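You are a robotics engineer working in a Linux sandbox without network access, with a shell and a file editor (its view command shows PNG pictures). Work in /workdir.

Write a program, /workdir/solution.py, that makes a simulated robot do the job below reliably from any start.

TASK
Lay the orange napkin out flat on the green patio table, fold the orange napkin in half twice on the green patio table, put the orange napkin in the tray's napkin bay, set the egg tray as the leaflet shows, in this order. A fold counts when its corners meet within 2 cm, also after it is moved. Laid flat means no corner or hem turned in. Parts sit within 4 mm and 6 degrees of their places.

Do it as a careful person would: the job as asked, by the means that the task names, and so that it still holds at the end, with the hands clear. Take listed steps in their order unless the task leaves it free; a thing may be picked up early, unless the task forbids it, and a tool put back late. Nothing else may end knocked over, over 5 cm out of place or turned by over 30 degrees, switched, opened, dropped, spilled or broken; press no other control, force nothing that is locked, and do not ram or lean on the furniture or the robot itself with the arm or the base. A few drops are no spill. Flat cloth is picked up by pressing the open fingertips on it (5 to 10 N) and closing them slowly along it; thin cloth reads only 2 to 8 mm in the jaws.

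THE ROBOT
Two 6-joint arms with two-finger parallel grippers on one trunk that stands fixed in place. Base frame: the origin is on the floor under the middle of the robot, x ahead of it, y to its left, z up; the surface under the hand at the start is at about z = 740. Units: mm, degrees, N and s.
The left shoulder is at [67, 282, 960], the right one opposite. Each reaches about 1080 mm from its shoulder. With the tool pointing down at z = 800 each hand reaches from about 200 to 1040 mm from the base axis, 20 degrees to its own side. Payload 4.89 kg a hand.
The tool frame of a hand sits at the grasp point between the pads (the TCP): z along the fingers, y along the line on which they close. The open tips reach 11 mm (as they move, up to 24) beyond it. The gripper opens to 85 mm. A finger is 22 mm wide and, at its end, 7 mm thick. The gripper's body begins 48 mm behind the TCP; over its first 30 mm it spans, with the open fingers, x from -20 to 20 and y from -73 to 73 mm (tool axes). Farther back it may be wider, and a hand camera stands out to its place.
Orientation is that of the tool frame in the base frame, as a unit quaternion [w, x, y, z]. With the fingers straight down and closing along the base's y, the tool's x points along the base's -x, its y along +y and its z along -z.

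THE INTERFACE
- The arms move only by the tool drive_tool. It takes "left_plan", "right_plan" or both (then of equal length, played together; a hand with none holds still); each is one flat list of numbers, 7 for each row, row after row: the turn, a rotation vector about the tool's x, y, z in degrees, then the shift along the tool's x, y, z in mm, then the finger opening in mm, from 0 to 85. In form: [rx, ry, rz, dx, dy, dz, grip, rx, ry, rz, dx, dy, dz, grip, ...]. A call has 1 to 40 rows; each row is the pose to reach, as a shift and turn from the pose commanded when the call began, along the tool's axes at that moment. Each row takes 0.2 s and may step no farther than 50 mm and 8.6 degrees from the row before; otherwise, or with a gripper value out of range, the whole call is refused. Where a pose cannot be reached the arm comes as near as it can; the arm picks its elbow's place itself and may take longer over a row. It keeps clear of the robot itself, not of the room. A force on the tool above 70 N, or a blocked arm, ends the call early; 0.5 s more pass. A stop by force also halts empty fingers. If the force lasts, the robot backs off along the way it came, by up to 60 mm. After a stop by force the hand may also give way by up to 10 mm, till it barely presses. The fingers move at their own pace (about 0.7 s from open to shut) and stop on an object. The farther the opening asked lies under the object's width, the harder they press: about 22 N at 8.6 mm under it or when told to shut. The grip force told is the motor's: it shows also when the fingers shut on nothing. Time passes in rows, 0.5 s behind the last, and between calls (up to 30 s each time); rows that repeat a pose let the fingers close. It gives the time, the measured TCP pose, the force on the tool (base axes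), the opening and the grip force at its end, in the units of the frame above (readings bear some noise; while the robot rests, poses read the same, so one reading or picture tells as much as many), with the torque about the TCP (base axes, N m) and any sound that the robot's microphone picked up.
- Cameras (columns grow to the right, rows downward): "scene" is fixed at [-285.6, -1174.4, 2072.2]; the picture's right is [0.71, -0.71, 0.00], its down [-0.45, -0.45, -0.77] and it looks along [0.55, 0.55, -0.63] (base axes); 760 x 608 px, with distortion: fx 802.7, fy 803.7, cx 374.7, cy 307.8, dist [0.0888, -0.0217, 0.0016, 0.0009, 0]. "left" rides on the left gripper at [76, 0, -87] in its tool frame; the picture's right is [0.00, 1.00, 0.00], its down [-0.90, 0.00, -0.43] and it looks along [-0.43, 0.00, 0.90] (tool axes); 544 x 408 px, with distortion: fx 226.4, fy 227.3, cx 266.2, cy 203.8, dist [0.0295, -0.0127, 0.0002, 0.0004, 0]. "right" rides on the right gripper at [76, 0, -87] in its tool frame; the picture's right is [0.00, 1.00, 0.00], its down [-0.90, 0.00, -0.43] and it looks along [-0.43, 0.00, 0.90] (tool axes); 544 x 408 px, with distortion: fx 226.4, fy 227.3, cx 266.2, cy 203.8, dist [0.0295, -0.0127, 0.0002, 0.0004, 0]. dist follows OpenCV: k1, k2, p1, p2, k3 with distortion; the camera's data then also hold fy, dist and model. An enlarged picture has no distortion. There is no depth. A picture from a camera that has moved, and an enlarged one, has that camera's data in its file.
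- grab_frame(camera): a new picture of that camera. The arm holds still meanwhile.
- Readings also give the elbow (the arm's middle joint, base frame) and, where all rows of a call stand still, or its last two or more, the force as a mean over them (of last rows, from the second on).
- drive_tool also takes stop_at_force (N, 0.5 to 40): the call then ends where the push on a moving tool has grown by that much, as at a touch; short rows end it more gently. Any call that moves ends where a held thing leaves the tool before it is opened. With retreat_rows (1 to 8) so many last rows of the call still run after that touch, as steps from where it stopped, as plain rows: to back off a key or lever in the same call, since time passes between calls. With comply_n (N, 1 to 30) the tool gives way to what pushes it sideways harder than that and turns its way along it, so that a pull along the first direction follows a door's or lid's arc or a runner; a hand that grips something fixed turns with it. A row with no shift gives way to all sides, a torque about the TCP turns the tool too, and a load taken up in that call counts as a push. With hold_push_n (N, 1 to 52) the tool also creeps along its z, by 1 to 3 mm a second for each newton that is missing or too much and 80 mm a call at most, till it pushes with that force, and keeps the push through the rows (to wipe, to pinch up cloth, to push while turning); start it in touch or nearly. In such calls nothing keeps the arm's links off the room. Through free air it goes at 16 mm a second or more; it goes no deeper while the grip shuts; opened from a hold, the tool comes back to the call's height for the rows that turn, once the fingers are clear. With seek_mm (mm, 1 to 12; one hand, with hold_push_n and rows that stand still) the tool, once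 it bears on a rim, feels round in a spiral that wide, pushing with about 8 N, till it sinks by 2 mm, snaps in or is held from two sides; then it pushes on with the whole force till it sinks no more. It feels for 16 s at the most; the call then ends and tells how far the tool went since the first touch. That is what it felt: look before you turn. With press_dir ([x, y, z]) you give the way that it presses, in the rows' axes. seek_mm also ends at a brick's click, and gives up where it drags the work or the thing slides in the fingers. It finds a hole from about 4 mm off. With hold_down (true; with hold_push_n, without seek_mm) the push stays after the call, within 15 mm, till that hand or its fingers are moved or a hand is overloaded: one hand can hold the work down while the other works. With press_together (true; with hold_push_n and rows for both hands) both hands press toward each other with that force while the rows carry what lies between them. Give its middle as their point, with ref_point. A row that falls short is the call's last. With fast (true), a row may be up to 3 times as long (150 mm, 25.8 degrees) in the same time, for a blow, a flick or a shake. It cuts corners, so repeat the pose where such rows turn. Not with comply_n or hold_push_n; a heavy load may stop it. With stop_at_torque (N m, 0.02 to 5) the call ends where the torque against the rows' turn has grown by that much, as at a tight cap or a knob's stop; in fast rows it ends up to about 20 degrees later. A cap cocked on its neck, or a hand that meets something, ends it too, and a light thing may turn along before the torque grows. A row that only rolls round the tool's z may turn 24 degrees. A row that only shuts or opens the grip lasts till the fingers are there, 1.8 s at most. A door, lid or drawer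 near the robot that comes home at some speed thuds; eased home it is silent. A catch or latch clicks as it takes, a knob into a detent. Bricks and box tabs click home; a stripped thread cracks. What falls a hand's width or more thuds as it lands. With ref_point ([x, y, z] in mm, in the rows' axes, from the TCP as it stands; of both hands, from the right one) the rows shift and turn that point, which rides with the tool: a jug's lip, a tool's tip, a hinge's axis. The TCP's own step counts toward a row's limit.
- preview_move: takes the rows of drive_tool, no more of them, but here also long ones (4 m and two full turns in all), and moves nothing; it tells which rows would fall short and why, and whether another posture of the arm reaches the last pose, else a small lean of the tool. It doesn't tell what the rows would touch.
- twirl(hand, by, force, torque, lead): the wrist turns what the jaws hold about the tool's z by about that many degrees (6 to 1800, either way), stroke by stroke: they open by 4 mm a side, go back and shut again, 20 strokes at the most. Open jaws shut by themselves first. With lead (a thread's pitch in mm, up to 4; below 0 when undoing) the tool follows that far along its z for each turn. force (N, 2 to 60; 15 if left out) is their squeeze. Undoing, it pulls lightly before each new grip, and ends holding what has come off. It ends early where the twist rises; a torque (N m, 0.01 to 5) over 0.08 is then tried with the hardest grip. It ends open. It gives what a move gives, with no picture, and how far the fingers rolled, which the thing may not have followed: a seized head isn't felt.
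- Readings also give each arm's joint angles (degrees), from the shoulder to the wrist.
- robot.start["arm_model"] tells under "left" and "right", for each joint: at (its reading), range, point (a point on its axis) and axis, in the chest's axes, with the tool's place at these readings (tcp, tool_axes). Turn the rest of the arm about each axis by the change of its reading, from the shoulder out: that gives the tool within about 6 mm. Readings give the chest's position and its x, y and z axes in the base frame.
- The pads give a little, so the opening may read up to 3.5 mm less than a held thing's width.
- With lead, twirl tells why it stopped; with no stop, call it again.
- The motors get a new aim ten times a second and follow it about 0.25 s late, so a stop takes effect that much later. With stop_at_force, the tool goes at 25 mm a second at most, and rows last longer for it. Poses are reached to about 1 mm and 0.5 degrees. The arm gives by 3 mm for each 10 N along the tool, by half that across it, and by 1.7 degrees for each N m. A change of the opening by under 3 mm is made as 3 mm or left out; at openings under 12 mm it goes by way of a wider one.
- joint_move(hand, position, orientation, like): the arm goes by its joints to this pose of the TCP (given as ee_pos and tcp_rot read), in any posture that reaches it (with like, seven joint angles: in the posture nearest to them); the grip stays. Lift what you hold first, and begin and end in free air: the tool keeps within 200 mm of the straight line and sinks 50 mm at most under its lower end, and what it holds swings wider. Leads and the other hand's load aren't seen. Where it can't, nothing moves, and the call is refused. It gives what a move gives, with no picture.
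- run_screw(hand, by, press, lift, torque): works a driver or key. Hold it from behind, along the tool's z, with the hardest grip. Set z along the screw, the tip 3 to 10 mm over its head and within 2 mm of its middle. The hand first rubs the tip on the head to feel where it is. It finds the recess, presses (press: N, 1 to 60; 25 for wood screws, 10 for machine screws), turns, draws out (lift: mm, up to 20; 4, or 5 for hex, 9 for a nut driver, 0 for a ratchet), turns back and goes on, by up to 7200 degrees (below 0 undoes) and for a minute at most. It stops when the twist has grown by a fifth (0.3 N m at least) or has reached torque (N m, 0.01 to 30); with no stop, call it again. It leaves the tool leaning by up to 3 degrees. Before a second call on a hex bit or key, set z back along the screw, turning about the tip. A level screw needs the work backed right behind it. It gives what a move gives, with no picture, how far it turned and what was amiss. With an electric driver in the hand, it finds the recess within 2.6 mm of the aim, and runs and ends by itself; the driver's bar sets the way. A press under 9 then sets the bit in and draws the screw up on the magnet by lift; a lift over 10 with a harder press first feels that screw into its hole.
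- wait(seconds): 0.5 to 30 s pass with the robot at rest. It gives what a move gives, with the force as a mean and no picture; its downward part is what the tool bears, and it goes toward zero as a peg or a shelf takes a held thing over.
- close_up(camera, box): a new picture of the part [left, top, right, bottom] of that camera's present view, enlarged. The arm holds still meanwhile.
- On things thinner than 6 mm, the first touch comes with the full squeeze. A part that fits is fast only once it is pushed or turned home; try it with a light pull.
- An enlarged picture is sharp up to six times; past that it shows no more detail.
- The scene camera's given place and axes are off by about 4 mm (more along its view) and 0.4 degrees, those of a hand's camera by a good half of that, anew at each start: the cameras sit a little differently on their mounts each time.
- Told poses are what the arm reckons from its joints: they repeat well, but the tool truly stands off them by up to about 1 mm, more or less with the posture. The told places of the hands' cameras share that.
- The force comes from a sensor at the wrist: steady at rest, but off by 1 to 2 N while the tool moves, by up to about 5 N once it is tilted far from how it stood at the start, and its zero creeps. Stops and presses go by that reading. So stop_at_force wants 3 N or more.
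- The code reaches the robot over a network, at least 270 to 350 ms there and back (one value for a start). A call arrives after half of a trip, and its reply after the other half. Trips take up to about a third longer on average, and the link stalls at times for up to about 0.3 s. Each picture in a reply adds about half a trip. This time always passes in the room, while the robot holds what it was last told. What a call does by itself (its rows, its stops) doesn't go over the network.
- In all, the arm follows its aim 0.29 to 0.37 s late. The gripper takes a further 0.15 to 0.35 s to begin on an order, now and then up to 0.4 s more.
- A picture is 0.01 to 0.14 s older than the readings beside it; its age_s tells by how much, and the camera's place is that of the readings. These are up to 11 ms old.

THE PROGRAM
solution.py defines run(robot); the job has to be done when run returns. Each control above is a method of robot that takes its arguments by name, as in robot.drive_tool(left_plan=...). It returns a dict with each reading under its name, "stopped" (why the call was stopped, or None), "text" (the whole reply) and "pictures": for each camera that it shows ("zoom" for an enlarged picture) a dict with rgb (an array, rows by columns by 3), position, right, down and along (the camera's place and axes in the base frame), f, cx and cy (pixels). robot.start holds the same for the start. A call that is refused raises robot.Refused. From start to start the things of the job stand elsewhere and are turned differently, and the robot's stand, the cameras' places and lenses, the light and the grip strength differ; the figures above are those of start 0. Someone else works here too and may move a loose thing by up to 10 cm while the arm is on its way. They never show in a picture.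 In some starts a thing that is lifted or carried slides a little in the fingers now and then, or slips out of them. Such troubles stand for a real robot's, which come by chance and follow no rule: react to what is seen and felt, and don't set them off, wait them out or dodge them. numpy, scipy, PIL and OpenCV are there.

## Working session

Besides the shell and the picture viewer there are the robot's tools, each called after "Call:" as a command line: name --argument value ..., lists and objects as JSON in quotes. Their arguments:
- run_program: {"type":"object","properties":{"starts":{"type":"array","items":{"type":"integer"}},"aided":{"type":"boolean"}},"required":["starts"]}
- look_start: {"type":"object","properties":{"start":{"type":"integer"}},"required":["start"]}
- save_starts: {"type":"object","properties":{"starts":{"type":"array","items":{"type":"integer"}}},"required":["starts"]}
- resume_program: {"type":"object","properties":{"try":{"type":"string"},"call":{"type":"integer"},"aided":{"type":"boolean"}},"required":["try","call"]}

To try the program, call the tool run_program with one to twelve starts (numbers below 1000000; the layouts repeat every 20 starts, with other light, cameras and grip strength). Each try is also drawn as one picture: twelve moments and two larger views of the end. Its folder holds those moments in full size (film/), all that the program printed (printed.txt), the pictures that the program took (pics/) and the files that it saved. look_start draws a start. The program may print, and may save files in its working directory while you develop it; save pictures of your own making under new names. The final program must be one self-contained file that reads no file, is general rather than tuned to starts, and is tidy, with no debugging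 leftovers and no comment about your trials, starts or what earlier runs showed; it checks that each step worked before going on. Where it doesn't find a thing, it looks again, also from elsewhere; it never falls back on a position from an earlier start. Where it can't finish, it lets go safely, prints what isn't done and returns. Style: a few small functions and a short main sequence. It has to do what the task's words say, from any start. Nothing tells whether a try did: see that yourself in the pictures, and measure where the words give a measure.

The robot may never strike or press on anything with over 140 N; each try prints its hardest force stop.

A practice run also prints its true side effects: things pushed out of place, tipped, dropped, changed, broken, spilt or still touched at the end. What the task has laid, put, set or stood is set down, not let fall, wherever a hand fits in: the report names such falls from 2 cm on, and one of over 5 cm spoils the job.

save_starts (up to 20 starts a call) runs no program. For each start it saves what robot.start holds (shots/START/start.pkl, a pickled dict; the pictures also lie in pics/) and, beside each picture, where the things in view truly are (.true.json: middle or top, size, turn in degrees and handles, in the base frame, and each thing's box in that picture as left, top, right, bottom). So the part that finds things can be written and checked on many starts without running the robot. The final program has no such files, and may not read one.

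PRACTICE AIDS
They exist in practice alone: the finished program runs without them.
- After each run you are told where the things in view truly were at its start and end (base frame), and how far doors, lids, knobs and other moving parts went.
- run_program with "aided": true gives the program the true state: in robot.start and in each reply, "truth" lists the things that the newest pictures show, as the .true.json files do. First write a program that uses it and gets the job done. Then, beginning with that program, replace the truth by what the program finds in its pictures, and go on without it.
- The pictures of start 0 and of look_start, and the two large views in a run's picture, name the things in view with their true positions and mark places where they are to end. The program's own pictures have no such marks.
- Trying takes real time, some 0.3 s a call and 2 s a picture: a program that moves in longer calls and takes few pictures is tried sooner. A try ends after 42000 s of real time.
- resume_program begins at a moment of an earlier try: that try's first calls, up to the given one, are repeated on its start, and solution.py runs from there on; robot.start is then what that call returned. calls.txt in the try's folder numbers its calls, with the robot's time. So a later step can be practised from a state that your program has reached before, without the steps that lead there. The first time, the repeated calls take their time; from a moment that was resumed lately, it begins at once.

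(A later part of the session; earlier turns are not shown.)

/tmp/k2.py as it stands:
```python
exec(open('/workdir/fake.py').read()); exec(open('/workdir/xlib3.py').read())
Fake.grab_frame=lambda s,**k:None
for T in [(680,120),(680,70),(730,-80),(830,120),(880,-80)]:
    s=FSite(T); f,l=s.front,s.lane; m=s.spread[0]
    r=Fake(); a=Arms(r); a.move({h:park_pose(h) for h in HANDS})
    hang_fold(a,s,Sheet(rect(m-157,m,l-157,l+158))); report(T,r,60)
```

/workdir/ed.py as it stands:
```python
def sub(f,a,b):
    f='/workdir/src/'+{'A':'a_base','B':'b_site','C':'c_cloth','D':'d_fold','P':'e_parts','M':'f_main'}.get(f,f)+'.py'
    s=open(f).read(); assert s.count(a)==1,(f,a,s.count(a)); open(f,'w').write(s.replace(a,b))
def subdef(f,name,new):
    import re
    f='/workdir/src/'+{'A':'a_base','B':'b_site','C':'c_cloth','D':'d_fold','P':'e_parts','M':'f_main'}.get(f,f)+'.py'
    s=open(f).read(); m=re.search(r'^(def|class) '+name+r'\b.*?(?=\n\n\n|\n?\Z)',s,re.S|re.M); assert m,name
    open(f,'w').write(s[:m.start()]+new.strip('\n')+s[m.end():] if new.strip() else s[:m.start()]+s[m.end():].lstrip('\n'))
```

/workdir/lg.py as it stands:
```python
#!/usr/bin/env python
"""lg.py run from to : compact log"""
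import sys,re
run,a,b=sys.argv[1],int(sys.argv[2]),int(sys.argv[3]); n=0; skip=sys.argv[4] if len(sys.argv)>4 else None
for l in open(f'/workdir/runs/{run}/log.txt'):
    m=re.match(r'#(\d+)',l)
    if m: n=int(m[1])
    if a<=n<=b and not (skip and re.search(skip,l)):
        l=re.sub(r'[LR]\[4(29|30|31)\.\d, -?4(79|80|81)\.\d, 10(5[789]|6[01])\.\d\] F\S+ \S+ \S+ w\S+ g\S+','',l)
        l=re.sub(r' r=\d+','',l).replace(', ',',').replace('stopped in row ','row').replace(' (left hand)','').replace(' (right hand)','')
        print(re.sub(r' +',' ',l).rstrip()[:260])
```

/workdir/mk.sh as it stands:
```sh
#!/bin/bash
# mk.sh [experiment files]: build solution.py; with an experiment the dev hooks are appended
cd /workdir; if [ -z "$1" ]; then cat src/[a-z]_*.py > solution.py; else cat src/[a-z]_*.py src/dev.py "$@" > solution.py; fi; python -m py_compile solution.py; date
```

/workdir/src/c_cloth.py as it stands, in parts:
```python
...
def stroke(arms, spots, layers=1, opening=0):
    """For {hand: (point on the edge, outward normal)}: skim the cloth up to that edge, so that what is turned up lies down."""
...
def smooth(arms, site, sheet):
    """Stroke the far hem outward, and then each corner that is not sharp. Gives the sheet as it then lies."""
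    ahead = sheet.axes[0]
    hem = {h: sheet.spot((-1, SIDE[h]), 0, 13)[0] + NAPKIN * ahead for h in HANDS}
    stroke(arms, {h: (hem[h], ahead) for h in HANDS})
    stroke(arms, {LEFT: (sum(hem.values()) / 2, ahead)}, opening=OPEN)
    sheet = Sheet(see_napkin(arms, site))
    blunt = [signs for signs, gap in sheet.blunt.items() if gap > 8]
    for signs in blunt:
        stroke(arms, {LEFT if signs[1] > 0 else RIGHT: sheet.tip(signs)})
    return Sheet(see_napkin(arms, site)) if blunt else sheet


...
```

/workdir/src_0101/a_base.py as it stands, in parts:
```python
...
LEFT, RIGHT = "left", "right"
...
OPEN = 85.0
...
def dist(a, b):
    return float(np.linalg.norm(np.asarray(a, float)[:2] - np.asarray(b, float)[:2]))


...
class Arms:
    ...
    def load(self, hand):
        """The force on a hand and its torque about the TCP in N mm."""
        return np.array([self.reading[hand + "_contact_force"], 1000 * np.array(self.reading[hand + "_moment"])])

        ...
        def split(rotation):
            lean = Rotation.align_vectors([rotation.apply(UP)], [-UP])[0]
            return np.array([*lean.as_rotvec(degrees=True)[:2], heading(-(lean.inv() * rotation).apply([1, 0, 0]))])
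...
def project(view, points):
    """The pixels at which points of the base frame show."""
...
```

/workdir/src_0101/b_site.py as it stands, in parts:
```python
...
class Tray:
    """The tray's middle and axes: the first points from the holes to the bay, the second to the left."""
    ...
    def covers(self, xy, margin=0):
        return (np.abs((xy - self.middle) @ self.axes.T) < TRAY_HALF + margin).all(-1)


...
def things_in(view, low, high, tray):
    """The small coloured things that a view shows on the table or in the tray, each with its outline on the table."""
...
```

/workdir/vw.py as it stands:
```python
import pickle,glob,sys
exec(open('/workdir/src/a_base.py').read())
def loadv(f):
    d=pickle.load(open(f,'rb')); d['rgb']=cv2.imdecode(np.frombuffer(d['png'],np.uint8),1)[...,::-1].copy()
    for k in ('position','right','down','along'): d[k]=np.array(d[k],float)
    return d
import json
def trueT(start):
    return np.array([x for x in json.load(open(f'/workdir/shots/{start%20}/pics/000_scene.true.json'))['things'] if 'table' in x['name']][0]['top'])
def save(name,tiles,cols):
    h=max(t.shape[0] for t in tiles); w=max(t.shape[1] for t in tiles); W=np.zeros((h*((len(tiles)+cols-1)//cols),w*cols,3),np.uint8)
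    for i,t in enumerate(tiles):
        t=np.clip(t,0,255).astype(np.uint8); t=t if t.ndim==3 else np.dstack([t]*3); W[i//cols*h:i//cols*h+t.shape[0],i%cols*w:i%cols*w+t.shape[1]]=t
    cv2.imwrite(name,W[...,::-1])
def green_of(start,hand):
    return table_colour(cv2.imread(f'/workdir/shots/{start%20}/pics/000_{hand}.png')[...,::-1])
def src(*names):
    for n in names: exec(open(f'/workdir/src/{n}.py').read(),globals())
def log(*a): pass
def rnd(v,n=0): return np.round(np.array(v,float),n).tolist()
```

```bash
cd /workdir; PYTHONPATH=. python - <<'E'
from ed import *
sub('C',"stroke(arms, {LEFT: (sum(hem.values()) / 2, ahead)}, opening=OPEN)","stroke(arms, {LEFT if site.lane > 0 else RIGHT: (sum(hem.values()) / 2, ahead)}, opening=OPEN)")
E
./mk.sh; python k2.py 2>&1 | cut -c1-250; cat vv.py; ./lg.py 017_start3 300 345 | cut -c1-220; ./vv.py v/a.png 4 380 017_start3:319 017_start3:321 017_start3:323 017_start3:325
```

```text
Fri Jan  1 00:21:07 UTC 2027
(680, 120)
(680, 70)
(730, -80)
(780, 20)
(830, 120)
(830, 70)
(880, -80)
(880, 120) 
    slip_off/carry_to_bay: err 11 ('l', [870.0, 528.0, 899.0], [-21.0, 72.0, 10.0, 59.0, 77.0, -61.0]) clear 471 dq 5 
    release: err 11 ('l', [870.0, 528.0, 899.0], [-21.0, 72.0, 10.0, 59.0, 77.0, -61.0]) clear 339 dq 29
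#!/usr/bin/env python
"""vv.py out cols width run:call ... : raw views with true napkin corners"""
exec(open('/workdir/vw.py').read())
tiles=[]; W=int(sys.argv[3])
for a in sys.argv[4:]:
    run,n=a.split(':'); d=loadv(f'/workdir/runs/{run}/v{int(n):03d}.pkl'); im=d['rgb'].copy(); s=W/im.shape[1]; im=cv2.resize(im,None,fx=s,fy=s,interpolation=cv2.INTER_AREA)
    for t in d['truth'] or []:
        if t['name']=='orange napkin':
            for i,p in enumerate(project(d,np.array(t['own_corners']))*s): cv2.circle(im,tuple(int(v) for v in p),3,(0,0,255),-1); cv2.putText(im,str(i),(int(p[0])+3,int(p[1])-3),0,.4,(0,0,255),1)
    cv2.putText(im,a.replace('_start','/'),(3,14),0,.5,(255,255,255),1); tiles.append(im)
H=max(t.shape[0] for t in tiles); tiles=[np.pad(t,((0,H-t.shape[0]),(0,0),(0,0))) for t in tiles]
save(sys.argv[1],tiles,int(sys.argv[2]))
#300 bring t=818.1 L[632.2,-22.6,889.5] F[-0.4,-0.1,1.0] w85.1 g0.0 R[432.6,-481.3,1058.7] F[-0.1,-0.1,-0.6] w83.3 g0.0
#301 look_down close_up [[653,432,750],[656,420,747],[663,446,747],[655,446,764]] 0.24 775.0
 TRUE ('honey pot',[558,-24,762],0,-50.0)
 guess honey 0 [557.8,-24.9,742.7,0.0] 0.95 1.0 1.92
 guess honey 90 [567.8,-25.2,740.4,353.9] 0.82 0.27 1.09
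 guess honey 90 [548.0,-23.1,741.6,170.6] 0.82 0.26 1.06
#302 bring t=822.3 L[562.0,433.6,890.2] F[0.0,-0.7,0.2] w85.1 g0.0
#303 look_down close_up [[653,432,750],[656,420,747],[663,446,747],[655,446,764]] 0.24 775.0
 hole middle [560.4,357.6] [-77.8,0.2] 4.5
#304 pick t=827.6 L[555.9,-24.7,825.2] F[-0.6,-0.5,0.2] w63.2 g0.0
#305 pick t=830.6 L[558.3,-25.3,782.3] F[0.3,0.3,0.1] w63.2 g0.0
#306 pick t=832.4 L[558.2,-25.2,782.1] F[-0.1,-0.3,0.3] w43.2 g26.0
#307 carry t=838.0 L[561.1,357.7,803.4] F[-0.3,-0.8,-0.6] w43.2 g25.3
#308 seat t=839.3 L[561.1,357.6,804.1] F[-0.7,-0.6,-0.3] w43.2 g25.1
#309 lower t=843.1 L[560.7,357.6,788.5] F[-0.4,-0.9,0.6] w43.2 g25.4 STOP row11: touch
 lower 0.3 [0.3,0.0]
#310 withdraw t=844.7 L[560.7,357.6,788.5] F[-0.9,-0.8,0.2] w56.4 g0.1
#311 withdraw t=846.5 L[560.2,357.5,889.6] F[-0.2,-0.3,-0.5] w56.4 g0.0
#312 bring t=847.9 L[560.3,433.0,890.5] F[-0.2,-1.4,0.0] w85.1 g0.0
#313 look_down close_up [[653,432,750],[656,420,747],[663,446,747],[655,446,764]] 0.24 775.0
 TRUE ('honey pot',[561,357,768],0,40.0)
 placed honey [560.9,356.7,749.2] [0.5,-0.9,3.2] 1.0
#314 bring t=852.2 R[709.2,-231.4,1201.5] F[-1.1,0.4,-0.3] w83.3 g0.1
#315 survey close_up [[653,432,750],[656,420,747],[663,446,747],[655,446,764]] 0.24 775.0
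#316 bring t=856.1 L[708.2,188.9,1203.1] F[-0.8,0.3,0.0] w85.1 g0.1
#317 survey close_up [[653,432,750],[656,420,747],[663,446,747],[655,446,764]] 0.24 775.0
#318 bring t=861.3 R[820.0,-132.8,890.5] F[-0.1,-0.2,0.1] w83.3 g0.1
#319 look_down close_up [[653,432,750],[656,420,747],[663,446,747],[655,446,764]] 0.24 775.0
 TRUE ('honey pot lid',[757,-167,756],0,-174.0)
#320 bring t=864.2 R[770.3,-118.5,890.0] F[0.1,-0.4,-0.6] w83.3 g0.0
#321 look_down close_up [[653,432,750],[656,420,747],[663,446,747],[655,446,764]] 0.24 775.0
 TRUE ('honey pot lid',[757,-167,756],0,-174.0)
 guess honey 0 [748.8,-203.2,746.0,0.0] 0.39 0.09 0.42
 guess honey 90 [747.7,-214.8,753.1,267.7] 0.36 0.13 0.37
 guess honey 90 [760.3,-204.3,757.8,360.5] 0.36 0.28 0.46
#322 bring t=867.0 R[768.8,-130.0,890.5] F[-0.6,-0.2,0.4] w83.3 g0.0
#323 look_down close_up [[653,432,750],[656,420,747],[663,446,747],[655,446,764]] 0.24 775.0
 TRUE ('honey pot lid',[757,-167,756],0,-174.0)
 guess honey 0 [748.1,-213.7,742.4,0.0] 0.37 0.17 0.52
 guess honey 90 [760.6,-212.4,754.1,360.6] 0.35 0.27 0.47
 guess honey 90 [735.6,-213.5,748.3,180.9] 0.35 0.3 0.57
#324 bring t=870.9 R[746.2,-383.6,1206.7] F[-0.3,0.2,-0.2] w83.3 g0.2
#325 survey close_up [[653,432,750],[656,420,747],[663,446,747],[655,446,764]] 0.24 775.0
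#326 bring t=875.4 L[744.4,343.5,1205.5] F[-0.7,-0.1,0.2] w85.1 g0.0
#327 survey close_up [[653,432,750],[656,420,747],[663,446,747],[655,446,764]] 0.24 775.0
#328 bring t=880.2 L[432.1,479.2,1059.5] F[-0.2,0.2,0.4] w85.1 g0.0 R[649.2,-102.1,1203.0] F[-0.3,-0.4,-0.6] w83.3 g0.2
#329 survey close_up [[653,432,750],[656,420,747],[663,446,747],[655,446,764]] 0.24 775.0
UNFINISHED the lid is not to be seen
#330 leave t=884.1
#331 bring t=885.9 L[467.0,357.9,960.6] F[0.2,-0.2,0.8] w85.1 g0.0
#332 run close_up [[653,432,750],[656,420,747],[663,446,747],[655,446,764]] 0.24 775.0
END [('egg cup',[-72,-70,768],0),('boiled egg',[-72,69,808],1),('egg cup',[-72,69,768],0),('boiled egg',[-72,-70,808],1),('salt pot',[-7,-676,767],0),('pepper pot',[28,-840,767],0),('honey pot',[-77,-1,768],0),('honey po
```

View /workdir/v/a.png

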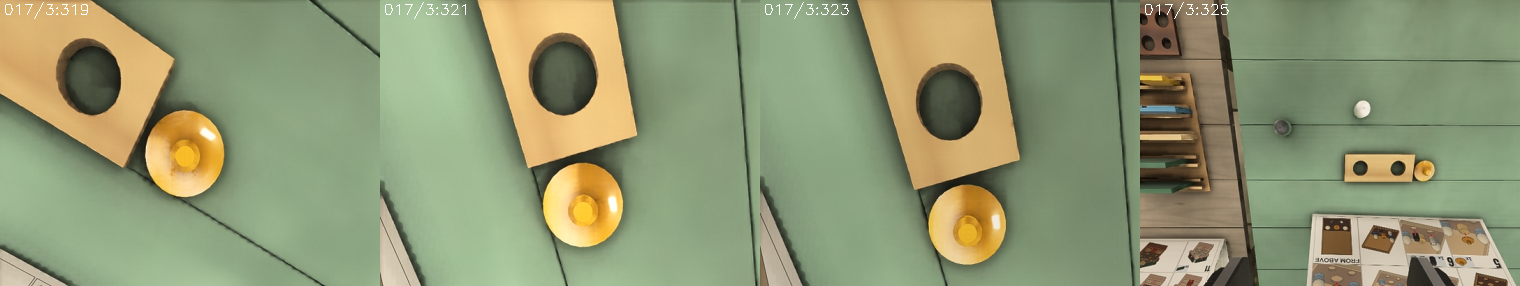

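```bash
cd /workdir; grep -n "placed pepper" runs/017_start*/log.txt | cut -c1-140; ./lg.py 017_start14 385 435 'bring|withdraw' | sed 's/\[\[.*\]\] [0-9. ]*//' | cut -c1-170; n=$(grep -B2 "placed pepper" runs/017_start4/log.txt | grep -o '^#[0-9]*' | head -1 | tr -d '#'); ./vv.py v/a.png 4 380 017_start4:$n 017_start14:394 017_start14:398 017_start14:402; ls runs/017_start14/v39* runs/017_start14/v4*
```

```text
runs/017_start1/log.txt:597:   placed pepper [453.3, 216.7, 740.9] [-1.5, -1.3, -5.1] 0.4888888888888889
runs/017_start11/log.txt:537:   placed pepper [404.6, 364.6, 740.3] [-0.2, -3.0, -5.7] 0.5555555555555556
runs/017_start14/log.txt:506:   placed pepper [554.9, 318.7, 761.8] [0.4, 0.5, 15.8] 0.6333333333333333
runs/017_start14/log.txt:541:   placed pepper [553.9, 318.4, 762.3] [-0.7, 0.3, 16.3] 0.6666666666666666
runs/017_start15/log.txt:684:   placed pepper [505.4, 267.1, 737.1] [-0.9, -1.1, -8.9] 0.4777777777777778
runs/017_start17/log.txt:519:   placed pepper [502.7, 414.6, 743.7] [-0.9, -2.4, -2.3] 0.5666666666666667
runs/017_start4/log.txt:615:   placed pepper [553.2, 367.5, 760.9] [-0.0, 0.3, 14.9] 0.6444444444444445
runs/017_start5/log.txt:465:   placed pepper [503.3, 319.3, 732.4] [-1.6, 2.0, -13.6] 0.6444444444444445
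runs/017_start6/log.txt:684:   placed pepper [603.0, 215.2, 742.5] [-0.9, -2.1, -3.5] 0.5
runs/017_start7/log.txt:584:   placed pepper [501.9, 418.3, 737.8] [-1.8, 0.7, -8.2] 0.5222222222222223
runs/017_start8/log.txt:620:   placed pepper [503.7, 417.7, 754.1] [-0.4, -0.4, 8.1] 0.5333333333333333
runs/017_start9/log.txt:555:   placed pepper [554.0, 367.9, 738.5] [-1.9, 1.0, -7.5] 0.5111111111111111
#386 look_down close_up 
 TRUE ('pepper pot',[554,318,773],0,10.0)
 guess pepper 0 [551.4,317.4,735.1,0.0] 0.48 0.52 0.83
 guess pepper 90 [545.6,309.8,757.0,231.5] 0.23 0.16 0.33
 guess pepper 90 [554.3,315.2,747.2,321.9] 0.23 0.26 0.43
#387 pick t=969.1 L[551.8,317.6,840.8] F[-1.2,0.2,1.2] w47.6 g0.1
#388 pick t=971.9 L[551.1,316.9,795.8] F[-0.9,0.4,0.3] w47.9 g0.1
#389 pick t=973.7 L[551.1,316.9,795.7] F[-0.7,0.4,0.6] w29.7 g18.6
#390 carry t=975.6 L[555.3,290.5,898.3] F[-1.0,0.3,0.7] w19.9 g0.1 STOP row6: the held thing left the tool
#394 look_down close_up 
 TRUE ('pepper pot',[557,327,770],67,0.0)
 guess pepper 0 [555.7,326.9,771.4,0.0] 0.7 0.34 0.85
 guess pepper 90 [556.9,331.5,768.5,85.3] 0.59 0.43 0.85
 guess pepper 90 [555.2,317.0,775.0,261.3] 0.57 0.44 0.78
#395 pick t=985.8 L[556.2,331.1,822.2] F[-1.1,0.1,1.1] w48.3 g0.0
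#396 pick t=988.8 L[557.1,331.9,781.4] F[-1.5,0.2,1.7] w48.3 g0.1 STOP row9: touch
#400 look_down close_up 
 TRUE ('pepper pot',[557,327,770],67,0.0) ('honey pot',[610,357,768],0,-115.0) ('honey pot lid',[610,357,799],0,162.0)
 guess pepper 0 [557.8,329.8,770.3,0.0] 0.67 0.31 0.8
 guess pepper 90 [557.2,331.1,771.3,86.4] 0.6 0.42 0.83
 guess pepper 90 [556.2,319.7,774.9,262.9] 0.59 0.38 0.74
#401 pick t=1000.6 L[557.9,331.3,822.1] F[-0.7,0.0,0.4] w47.6 g0.1
#402 pick t=1003.5 L[557.7,331.2,781.3] F[-1.6,0.0,2.1] w47.9 g0.5 STOP row9: touch
#406 look_down close_up 
 TRUE ('pepper pot',[557,327,770],67,0.0) ('honey pot',[610,357,768],0,-115.0) ('honey pot lid',[610,357,799],0,162.0)
 guess pepper 0 [558.2,333.2,768.0,0.0] 0.71 0.32 0.87
 guess pepper 90 [557.6,332.9,768.7,85.9] 0.59 0.47 0.89
 guess pepper 90 [558.0,327.7,779.0,267.2] 0.59 0.19 0.51
#407 pick t=1016.1 L[557.6,332.9,822.4] F[-1.1,0.1,0.5] w47.6 g0.0
#408 pick t=1019.2 L[558.3,333.0,781.3] F[-1.6,-0.1,1.7] w47.6 g0.6 STOP row10: touch
#412 look_down close_up 
 TRUE ('pepper pot',[557,327,770],67,0.0) ('honey pot',[610,357,768],0,-115.0) ('honey pot lid',[610,357,799],0,162.0)
 guess pepper 0 [558.6,330.3,771.2,0.0] 0.69 0.28 0.77
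 guess pepper 90 [555.3,320.7,769.6,257.7] 0.6 0.37 0.79
 guess pepper 90 [558.1,331.7,777.4,83.5] 0.59 0.36 0.69
#413 pick t=1030.9 L[554.9,320.9,822.8] F[-1.6,-0.5,0.8] w48.3 g0.1
#414 pick t=1033.1 L[556.2,320.6,802.9] F[-1.4,0.1,0.9] w48.3 g0.0 STOP row7: touch
#418 look_down close_up 
 TRUE ('pepper pot',[557,327,770],67,0.0)
 guess pepper 0 [557.3,328.5,761.5,0.0] 0.69 0.33 0.93
 guess pepper 90 [557.4,332.0,770.7,85.5] 0.57 0.46 0.84
 guess pepper 90 [556.1,319.0,772.9,262.9] 0.56 0.37 0.72
#419 pick t=1042.2 L[557.0,328.2,840.4] F[-1.1,-0.2,0.8] w47.9 g0.1
#420 pick t=1045.0 L[557.9,329.1,797.1] F[-1.0,1.2,2.6] w48.3 g1.0
#421 pick t=1046.7 L[558.5,331.3,801.6] F[-3.2,8.4,13.7] w39.5 g19.2
#425 look_down close_up 
 TRUE ('pepper pot',[557,326,770],67,2.0) ('honey pot',[610,357,768],0,-115.0) ('honey pot lid',[610,356,799],0,162.0)
 guess pepper 0 [557.4,331.2,754.3,0.0] 0.7 0.39 1.06
 guess pepper 90 [557.3,331.4,768.2,88.2] 0.59 0.42 0.85
 guess pepper 90 [556.5,318.8,772.6,264.9] 0.59 0.37 0.75
#426 pick t=1055.5 L[557.4,331.1,841.3] F[-1.5,0.7,1.0] w48.3 g0.1
#427 pick t=1058.7 L[557.6,331.0,797.7] F[-1.4,0.1,2.5] w48.3 g0.1 STOP row10: touch
#431 look_down close_up 
 TRUE ('pepper pot',[557,326,770],67,3.0) ('honey pot',[610,357,768],0,-115.0) ('honey pot lid',[610,356,799],0,162.0)
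 guess pepper 0 [558.1,331.4,764.9,0.0] 0.71 0.44 1.02
 guess pepper 90 [555.4,319.7,768.5,262.3] 0.58 0.38 0.79
 guess pepper 90 [557.0,331.5,768.4,88.8] 0.57 0.39 0.8
#432 pick t=1065.9 L[557.7,331.2,840.5] F[-1.2,-0.4,1.5] w47.9 g0.2
#433 pick t=1069.0 L[557.9,331.2,797.9] F[-1.8,0.6,3.0] w48.3 g0.9 STOP row9: touch
UNFINISHED the pepper could not be picked up
runs/017_start14/v394.pkl
runs/017_start14/v400.pkl
runs/017_start14/v406.pkl
runs/017_start14/v412.pkl
runs/017_start14/v418.pkl
runs/017_start14/v425.pkl
runs/017_start14/v431.pkl
runs/017_start14/v440.pklTraceback (most recent call last):
  File "/workdir/./vv.py", line 6, in <module>
    run,n=a.split(':'); d=loadv(f'/workdir/runs/{run}/v{int(n):03d}.pkl'); im=d['rgb'].copy(); s=W/im.shape[1]; im=cv2.resize(im,None,fx=s,fy=s,interpolation=cv2.INTER_AREA)
                          ~~~~~^^^^^^^^^^^^^^^^^^^^^^^^^^^^^^^^^^^^^^^^^^
  File "<string>", line 4, in loadv
FileNotFoundError: [Errno 2] No such file or directory: '/workdir/runs/017_start14/v398.pkl'
```

```bash
cd /workdir; f(){ grep -B2 "placed pepper" runs/017_start$1/log.txt | grep -o '^#[0-9]*' | head -1 | tr -d '#'; }; ./vv.py v/a.png 4 380 017_start4:$(f 4) 017_start5:$(f 5) 017_start8:$(f 8) 017_start14:$(f 14) 017_start14:386 017_start14:394 017_start14:400 017_start14:440; grep -h "placed \(salt\|cup\|lid\|honey\)" runs/017_start*/log.txt | awk '{print $2,$6,$7,$8,substr($9,1,4)}' | sort | awk '{printf "%s | ", $0}'; grep -c "left the tool" runs/017_start*/log.txt;  grep -h "left the tool" runs/017_start*/log.txt | cut -c1-100
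```

```text
cup [-0.0, -0.6, 2.8] 1.0 | cup [-0.1, -0.2, -1.1] 1.0 | cup [-0.1, -0.4, 4.8] 1.0 | cup [-0.1, -0.5, -1.1] 1.0 | cup [-0.1, -0.6, 3.7] 1.0 | cup [-0.2, -0.4, 4.8] 1.0 | cup [-0.3, -0.1, 4.8] 1.0 | cup [-0.3, 0.4, 5.0] 1.0 | cup [-0.3, 0.4, 5.0] 1.0 | cup [-0.4, 0.0, 3.2] 1.0 | cup [-0.5, -0.1, 3.0] 1.0 | cup [-0.5, -0.9, 4.9] 1.0 | cup [-0.5, -1.3, 6.6] 1.0 | cup [-0.5, 0.0, 5.1] 1.0 | cup [-0.5, 0.1, 5.1] 1.0 | cup [-0.5, 0.6, 6.3] 1.0 | cup [-0.6, -0.3, -0.6] 1.0 | cup [-0.6, -0.4, 4.7] 1.0 | cup [-0.6, 0.2, 6.4] 1.0 | cup [-0.8, -0.5, 4.9] 1.0 | cup [-0.9, -0.2, 4.8] 1.0 | cup [-1.3, -1.1, 6.5] 1.0 | cup [-1.3, -1.2, 6.5] 1.0 | cup [-1.6, 0.4, 9.8] 0.31 | cup [-2.0, 0.2, -4.2] 0.55 | cup [-2.3, 0.8, -0.2] 1.0 | cup [-2.3, 1.5, 6.3] 1.0 | cup [-2.5, -0.4, -0.6] 1.0 | cup [-3.1, -0.7, 6.5] 1.0 | cup [0.0, 0.1, -0.5] 1.0 | cup [0.0, 0.5, 3.5] 1.0 | cup [0.1, -0.2, 4.7] 1.0 | cup [0.1, 0.3, -0.7] 1.0 | cup [0.1, 0.5, 0.2] 1.0 | cup [0.2, -0.2, 3.8] 1.0 | cup [0.3, -0.6, 4.5] 0.98 | cup [0.3, -0.8, 2.9] 1.0 | cup [0.3, 0.3, 3.4] 1.0 | cup [0.4, -0.2, 6.1] 0.98 | cup [0.4, 0.1, 6.1] 1.0 | cup [0.4, 0.1, 6.2] 1.0 | cup [0.6, 0.0, 6.0] 1.0 | cup [0.6, 0.2, 6.0] 1.0 | cup [0.6, 0.3, -1.2] 1.0 | cup [0.8, 1.1, -0.1] 1.0 | cup [0.9, 0.4, 6.0] 1.0 | cup [0.9, 0.5, 6.0] 1.0 | cup [1.0, -0.1, 6.1] 1.0 | cup [1.0, 1.2, -0.0] 1.0 | cup [1.1, 0.3, -1.3] 1.0 | honey [-0.0, -0.5, 3.3] 1.0 | honey [-0.1, -0.5, 3.4] 1.0 | honey [-0.1, 0.6, 6.5] 1.0 | honey [-0.2, 0.6, 6.0] 1.0 | honey [-0.3, -0.3, -1.2] 1.0 | honey [-0.4, -0.3, -1.3] 1.0 | honey [-0.7, 0.7, 4.7] 1.0 | honey [-0.9, -0.3, 4.7] 1.0 | honey [-0.9, 0.8, 5.0] 1.0 | honey [-1.1, -0.3, 4.5] 1.0 | honey [0.1, -0.8, -0.8] 1.0 | honey [0.2, -1.0, -0.9] 1.0 | honey [0.4, -0.3, 4.7] 1.0 | honey [0.5, -0.9, 3.2] 1.0 | honey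 [0.5, -1.2, 6.0] 1.0 | honey [0.6, -0.1, 4.9] 1.0 | honey [0.6, -0.3, 6.1] 1.0 | honey [0.6, -1.1, 5.6] 1.0 | honey [0.7, -0.5, 5.8] 1.0 | honey [0.7, -1.0, 0.2] 1.0 | honey [0.7, -1.1, -0.0] 1.0 | honey [1.0, -1.1, 6.6] 1.0 | honey [1.2, -0.8, 6.5] 1.0 | lid [-0.0, -0.1, 2.1] 1.0 | lid [-0.1, -0.6, -2.5] 1.0 | lid [-0.1, -0.9, 3.4] 1.0 | lid [-0.6, 0.3, 3.7] 1.0 | lid [0.2, -0.3, 4.6] 1.0 | lid [0.2, 2.0, -1.8] 1.0 | lid [0.5, -0.9, 4.6] 1.0 | lid [0.5, -1.0, -1.2] 1.0 | lid [0.7, -0.3, 3.5] 1.0 | lid [1.1, -0.9, 4.7] 1.0 | lid [1.2, -0.2, 5.2] 1.0 | salt [-0.1, -0.6, -1.9] 1.0 | salt [-0.1, -0.7, 5.7] 1.0 | salt [-0.1, 0.8, 2.7] 1.0 | salt [-0.2, 0.0, 3.9] 1.0 | salt [-0.4, -0.5, 5.8] 1.0 | salt [-0.6, -0.0, 3.7] 1.0 | salt [0.4, 0.3, 3.8] 1.0 | salt [0.4, 0.8, -0.8] 0.98 | salt [0.5, 0.0, 5.3] 1.0 | salt [0.8, -0.3, -1.5] 1.0 | salt [1.6, 0.3, 4.5] 1.0 | runs/017_start1/log.txt:2
runs/017_start11/log.txt:0
runs/017_start14/log.txt:1
runs/017_start15/log.txt:1
runs/017_start17/log.txt:1
runs/017_start3/log.txt:0
runs/017_start4/log.txt:1
runs/017_start5/log.txt:0
runs/017_start6/log.txt:1
runs/017_start7/log.txt:1
runs/017_start8/log.txt:0
runs/017_start9/log.txt:0
#240 carry t=718.3 r=3365 R[735.4, -491.4, 865.6] F[-0.7, -1.4, -0.8] w36.5 g0.1 STOP stopped in row
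#345 carry t=982.0 r=3877 L[720.1, 4.3, 875.4] F[0.6, 0.4, 0.2] w34.5 g0.0 STOP stopped in row 5 (le
#390 carry t=975.6 r=3078 L[555.3, 290.5, 898.3] F[-1.0, 0.3, 0.7] w19.9 g0.1 STOP stopped in row 6 
#471 carry t=1259.3 r=4613 L[561.8, -75.4, 870.4] F[0.3, 0.9, -0.9] w18.0 g0.1 STOP stopped in row 4
#224 carry t=579.8 r=2604 L[558.6, 106.3, 844.3] F[0.4, -1.3, 0.0] w33.3 g0.0 STOP stopped in row 5 
#202 lay_tail t=541.2 r=2967 L[738.5, 79.9, 863.3] F[0.0, 0.7, 0.2] w0.0 g16.6 R[430.3, -480.2, 1060
#270 carry t=723.2 r=3517 L[665.5, 42.7, 834.9] F[-1.0, -0.3, 0.3] w35.9 g0.2 STOP stopped in row 5 
#110 turn_over t=288.5 r=1150 L[727.5, 270.1, 804.5] F[0.2, 0.2, -0.1] w0.0 g24.2 R[731.0, -13.6, 80
```

View /workdir/v/a.png

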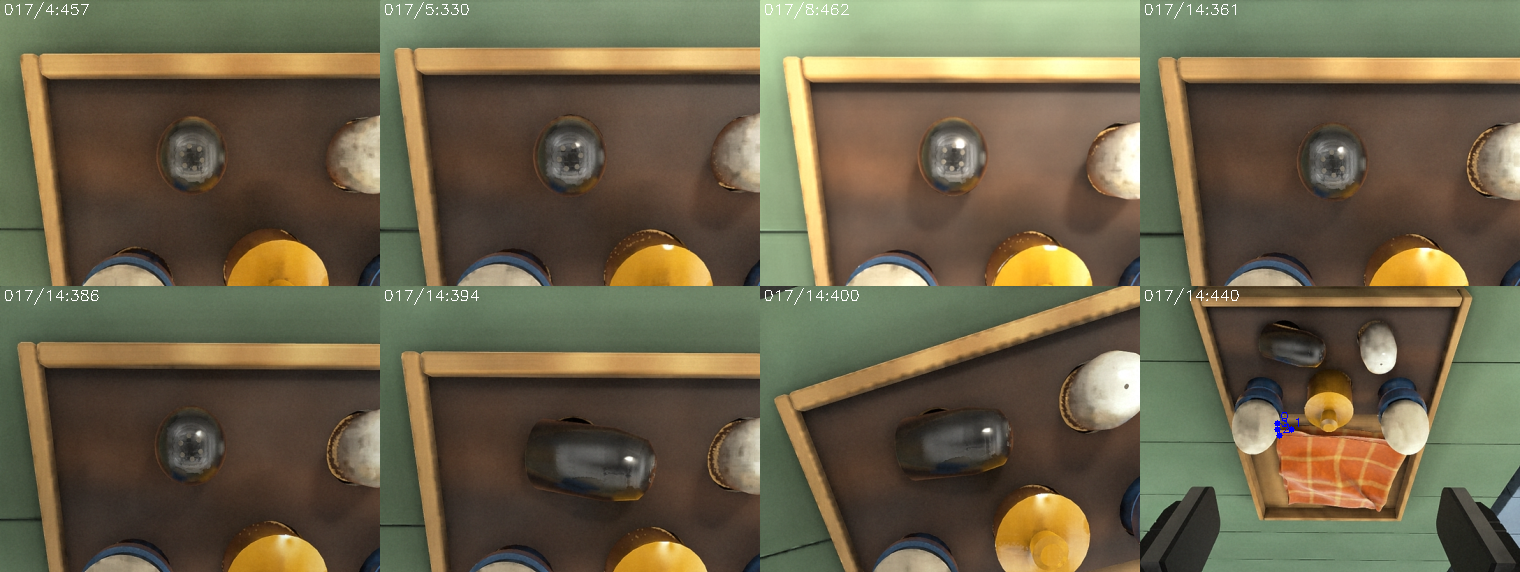

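```bash
cd /workdir; ./lg.py 017_start5 1 75 'bring|withdraw|guess' | sed 's/\[\[.*\]\] [0-9. ]*//' | cut -c1-130; python - <<'E'
exec(open('/workdir/vw.py').read())
T=trueT(5); print(T)
last=None
for f in sorted(glob.glob('runs/017_start5/v*.pkl'))[:60]:
    d=pickle.load(open(f,'rb')); e=[rnd(t['centre'])+[t['tilt']] for t in d['truth'] or [] if t['name']=='boiled egg']
    if e!=last: print(f[-8:],d['who'][0],e)
    last=e
E
```

```text
#2 find_tray grab_frame 
#3 find_tray t=5.0 L[569.7,359.8,1001.6] F[0.8,0.1,-0.4] w85.3 g0.0
#4 find_tray grab_frame 
site [-140.2,338.5] 0.0 -359.25
#6 look_down close_up 
 hole middle [559.6,354.9] [-80.2,-3.6] 3.3
#8 look_down close_up 
 hole middle [560.2,360.7] [-77.4,5.8] 3.4
#10 survey close_up 
#12 look_down close_up 
 TRUE ('egg cup',[493,-505,762],0,-146.0)
#14 look_down close_up 
 TRUE ('egg cup',[493,-505,762],0,-146.0)
#16 look_down close_up 
 TRUE ('pepper pot',[824,-149,767],0,-141.0)
#17 pick t=39.7 R[822.9,-149.4,829.3] F[0.0,-0.2,0.4] w47.9 g0.0
#18 pick t=42.7 R[823.4,-148.9,783.7] F[1.2,-0.3,-0.1] w47.9 g0.1
#19 pick t=44.6 R[823.5,-148.8,783.9] F[1.4,-0.1,0.7] w29.5 g28.4
#20 carry t=48.2 R[805.7,-413.9,802.1] F[0.6,0.0,-1.0] w29.5 g27.6
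#21 lower t=51.7 R[807.6,-412.8,783.9] F[0.0,0.1,1.5] w29.5 g28.1
#25 look_down close_up 
 TRUE ('boiled egg',[604,-144,768],0,-85.0)
#26 pick t=60.7 R[603.6,-144.5,825.8] F[0.5,0.2,0.4] w61.2 g0.0
#27 pick t=63.7 R[604.2,-144.1,779.7] F[0.3,-0.1,0.2] w61.2 g0.0
#28 pick t=65.3 R[604.2,-144.0,779.9] F[0.2,-0.1,0.6] w42.8 g28.0
#29 carry t=68.1 R[526.7,-287.7,798.5] F[0.3,0.2,-0.6] w42.8 g27.9
#30 lower t=71.5 R[527.0,-287.6,780.2] F[0.6,-0.2,1.8] w42.8 g28.3
#34 look_down close_up 
 TRUE ('salt pot',[497,-66,767],0,-170.0)
#35 pick t=80.4 R[496.4,-66.7,828.5] F[0.4,-0.3,0.3] w47.5 g0.0
#36 pick t=83.3 R[496.9,-66.4,783.2] F[0.0,0.3,0.1] w47.5 g0.1
#37 pick t=84.9 R[496.9,-66.3,783.4] F[0.8,0.6,0.0] w19.4 g0.3
#41 survey close_up 
cal {'left': array([2.9,0.3,0. ]),'right': array([-0.30141785, 0.29700077, 0. ])}
#43 see_napkin close_up 
 sheet [204,183] area 0.254 gap 57 blunt 44 turn -20 [[548,-35],[614,116],[737,-104],[782,71]]
#44 pinch t=99.7 L[707.7,92.8,799.5] F[0.2,-0.7,0.1] w36.4 g0.1
#45 pinch t=102.9 L[707.8,92.7,764.3] F[0.0,-0.3,2.0] w36.4 g0.3 STOP row11: touch
#46 pinch t=105.7 L[704.2,76.6,765.3] F[0.1,1.7,6.9] w1.4 g34.3
#47 pinch t=107.3 L[704.2,76.6,765.3] F[0.5,1.5,6.7] w1.4 g33.2
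#48 lay_tail t=111.6 L[545.6,28.2,1253.0] F[0.9,-1.2,1.5] w1.4 g33.8
#49 lay_tail t=114.6 L[545.0,-119.9,1254.3] F[0.6,-1.6,1.9] w1.4 g33.6
#50 lay_tail t=120.9 L[544.5,374.1,878.5] F[0.8,-1.5,1.6] w1.4 g33.9
#51 see_napkin t=125.0 R[654.7,-60.1,1164.2] F[0.1,0.0,-0.1] w85.3 g0.1
#52 see_napkin close_up 
 tail [535,-24] 89 [61,55] 397
#53 pinch t=128.7 R[569.3,11.6,799.3] F[0.3,-0.5,0.1] w36.4 g0.0
#54 pinch t=131.8 R[570.5,12.4,763.8] F[-0.6,0.0,0.9] w36.4 g0.1 STOP row11: touch
#55 pinch t=134.7 R[559.7,27.2,764.9] F[1.5,-1.9,6.0] w2.5 g5.3
#56 pinch t=136.3 R[559.7,27.1,764.9] F[1.7,-1.8,6.3] w2.5 g5.3
#57 lay_across t=140.6 L[530.4,175.9,1090.4] F[0.9,-1.0,1.2] w1.4 g33.3 R[532.1,-148.9,1086.6] F[0.1,-0.6,-0.2] w2.5 g5.3
#58 lay_across t=143.6 L[530.9,175.2,1089.4] F[1.0,-1.6,1.2] w1.4 g34.6 R[530.7,-188.7,1088.9] F[-0.2,-0.5,-0.8] w2.5 g5.4
#59 lay_across t=150.1 L[706.2,176.0,772.0] F[0.3,-1.8,1.4] w1.4 g33.7 R[706.8,-178.0,772.2] F[-0.4,-1.0,-0.1] w2.5 g4.9
#60 slide_off t=152.9 R[741.7,-177.8,872.7] F[0.3,-1.3,-0.9] w30.2 g0.0
#61 see_napkin t=155.5 R[653.2,-59.6,1162.3] F[-0.1,-0.2,-0.2] w85.3 g0.2
#62 see_napkin close_up 
 neighbour [465,-2] 82 [292,311] 300
#63 pinch t=159.5 R[483.0,1.0,798.3] F[0.3,-0.6,0.5] w36.0 g0.0
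#64 pinch t=162.7 R[482.7,0.9,764.3] F[0.4,-0.6,2.1] w36.4 g0.1 STOP row11: touch
#65 pinch t=165.5 R[493.0,-12.5,765.1] F[-1.3,1.9,6.8] w2.2 g33.9
#66 pinch t=167.1 R[493.0,-12.5,765.1] F[-1.0,2.0,6.4] w2.2 g33.5
#67 lay_across t=171.3 L[530.6,153.1,1089.7] F[1.0,-1.4,1.4] w1.4 g34.2 R[531.8,-93.4,1087.4] F[0.2,0.1,-0.3] w2.2 g33.5
#68 lay_across t=173.6 L[531.0,173.7,1090.4] F[0.9,-1.7,1.5] w1.4 g33.5 R[531.3,-112.5,1090.0] F[-0.3,0.0,-0.1] w2.2 g34.0
#69 lay_across t=180.2 L[745.7,167.1,771.2] F[0.3,-1.6,2.2] w1.4 g33.9 R[746.1,-107.5,772.1] F[0.2,-0.5,0.1] w2.2 g33.8
#70 slide_off t=183.3 L[781.4,166.9,870.7] F[0.8,-1.6,1.6] w29.5 g0.1 R[782.4,-108.4,871.7] F[0.4,0.0,0.0] w29.9 g0.1
#71 release t=185.1 L[781.2,167.4,889.7] F[1.3,-1.2,1.7] w39.6 g0.2 R[782.6,-108.3,890.1] F[0.2,-0.1,-0.2] w40.0 g0.0
#72 release t=188.9 L[429.1,478.7,1060.3] F[0.8,-0.6,0.6] w85.3 g0.0
#74 see_napkin close_up 
 sheet [320,317] area 0.967 gap 15 blunt 13 turn -2 [[455,-122],[463,195],[763,-126],[779,178]]
#75 smooth_corners t=197.3 L[724.1,170.6,776.4] F[0.2,-0.5,0.7] w0.0 g27.4 R[717.7,-121.7,774.7] F[0.1,0.3,0.2] w0.0 g27.4
[780.  20. 740.]
v002.pkl find_tray [[604.0, -144.0, 768.0, 0], [710.0, -453.0, 768.0, 0]]
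v034.pkl look_down [[527.0, -287.0, 768.0, 0], [710.0, -453.0, 768.0, 0]]
v198.pkl look_down [[555.0, -22.0, 768.0, 0], [710.0, -453.0, 768.0, 0]]
v210.pkl see_lean [[566.0, 427.0, 808.0, 0], [710.0, -453.0, 768.0, 0]]
v223.pkl look_down [[566.0, 427.0, 808.0, 0], [555.0, -22.0, 768.0, 1]]
v235.pkl see_lean [[566.0, 427.0, 808.0, 0], [566.0, 288.0, 808.0, 1]]
```

```bash
cd /workdir; ./vv.py v/a.png 3 500 017_start5:10 017_start5:41 017_start5:74; python - <<'E'
exec(open('/workdir/vw.py').read())
last=None
for f in sorted(glob.glob('runs/017_start5/v*.pkl')):
    d=pickle.load(open(f,'rb')); e=[rnd(t['centre'])+[t['tilt']] for t in d['truth'] or [] if t['name']=='salt pot']
    if e and e!=last: print(f[-8:],d['who'][0],e); last=e
E
```

```text
v002.pkl find_tray [[497.0, -66.0, 767.0, 0]]
v041.pkl survey [[445.0, 17.0, 767.0, 0]]
v074.pkl see_napkin [[442.0, 16.0, 767.0, 0]]
v307.pkl look_down [[504.0, 397.0, 773.0, 0]]
```

View /workdir/v/a.png

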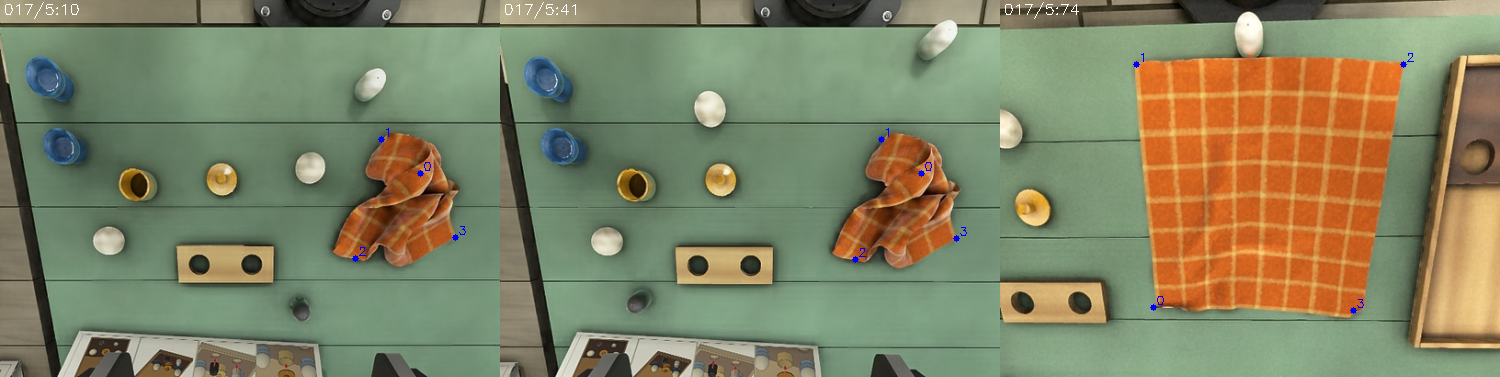

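```bash
cd /workdir; cat > t8.py <<'E'
exec(open('/workdir/vw.py').read()); src('b_site','c_cloth','e_parts')
import re
n=miss=fp=0
for run in sorted(glob.glob('runs/01[678]_start*'))+sorted(glob.glob('runs/0[3-9]*_start*')):
    s=int(run.split('start')[1]); T=trueT(s); front=T[0]-357; lane=T[1]+10; tray=Tray(T[:2]+[-142,338],0,(0,0))
    for f in sorted(glob.glob(run+'/v*.pkl')):
        d=pickle.load(open(f,'rb'))
        if d['who'][0]!='survey' or not d.get('truth'): continue
        d=loadv(f); hand=d.get('cam') or 'right'
        if d.get('green') is None: d['green']=green_of(s,hand)
        low, high = np.array([[-20, -640], [520, 230]] if hand == RIGHT else [[-20, -330], [520, 600]]) + [front, lane]
        found=[t for t,o in things_in(d,low,high,tray)]
        true=[t for t in d['truth'] if 'tilt' in t and t['name'] in('egg cup','boiled egg','salt pot','pepper pot','honey pot','honey pot lid')]
        for t in true:
            c=np.array(t['centre']); p=project(d,c)
            if tray.covers(c[:2]) or not (low[1]+25<c[1]<high[1]-25) or not (20<p[0]<d['rgb'].shape[1]-20 and 20<p[1]<d['rgb'].shape[0]-20): continue
            n+=1
            if not any(dist(x.xy,c)<22 for x in found): miss+=1; print('MISS',run[5:],f[-8:-4],hand,t['name'],rnd(c-T),t['tilt'])
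        for x in found:
            if not any(dist(x.xy,t['centre'])<30 for t in true): fp+=1; print('FP',run[5:],f[-8:-4],hand,x.colour,rnd(x.xy-T[:2]))
print(n,miss,fp)
E
python t8.py | cut -c1-120 | tail -30
```

```text
FP 016_start0 v213 left ochre [-37.0, -223.0]
FP 016_start18 v132 right pale [105.0, -473.0]
FP 017_start15 v267 right pale [108.0, -464.0]
MISS 017_start3 v010 right honey pot lid [-79.0, -196.0, 16.0] 0
MISS 017_start3 v043 right honey pot lid [-79.0, -196.0, 16.0] 0
MISS 017_start3 v194 right honey pot lid [-23.0, -187.0, 16.0] 0
MISS 017_start3 v315 right honey pot lid [-23.0, -187.0, 16.0] 0
FP 017_start3 v317 left pale [120.0, -31.0]
MISS 017_start3 v325 right honey pot lid [-23.0, -187.0, 16.0] 0
MISS 017_start3 v329 right honey pot lid [-23.0, -187.0, 16.0] 0
FP 017_start4 v463 left ochre [-36.0, -220.0]
MISS 017_start5 v041 right salt pot [-335.0, -3.0, 27.0] 0
MISS 017_start5 v129 right salt pot [-338.0, -4.0, 27.0] 0
MISS 017_start5 v285 right salt pot [-338.0, -4.0, 27.0] 0
MISS 017_start5 v287 left salt pot [-338.0, -4.0, 27.0] 0
FP 017_start5 v287 left ochre [-31.0, -210.0]
FP 018_start18 v052 right pale [105.0, -476.0]
917 10 7
```

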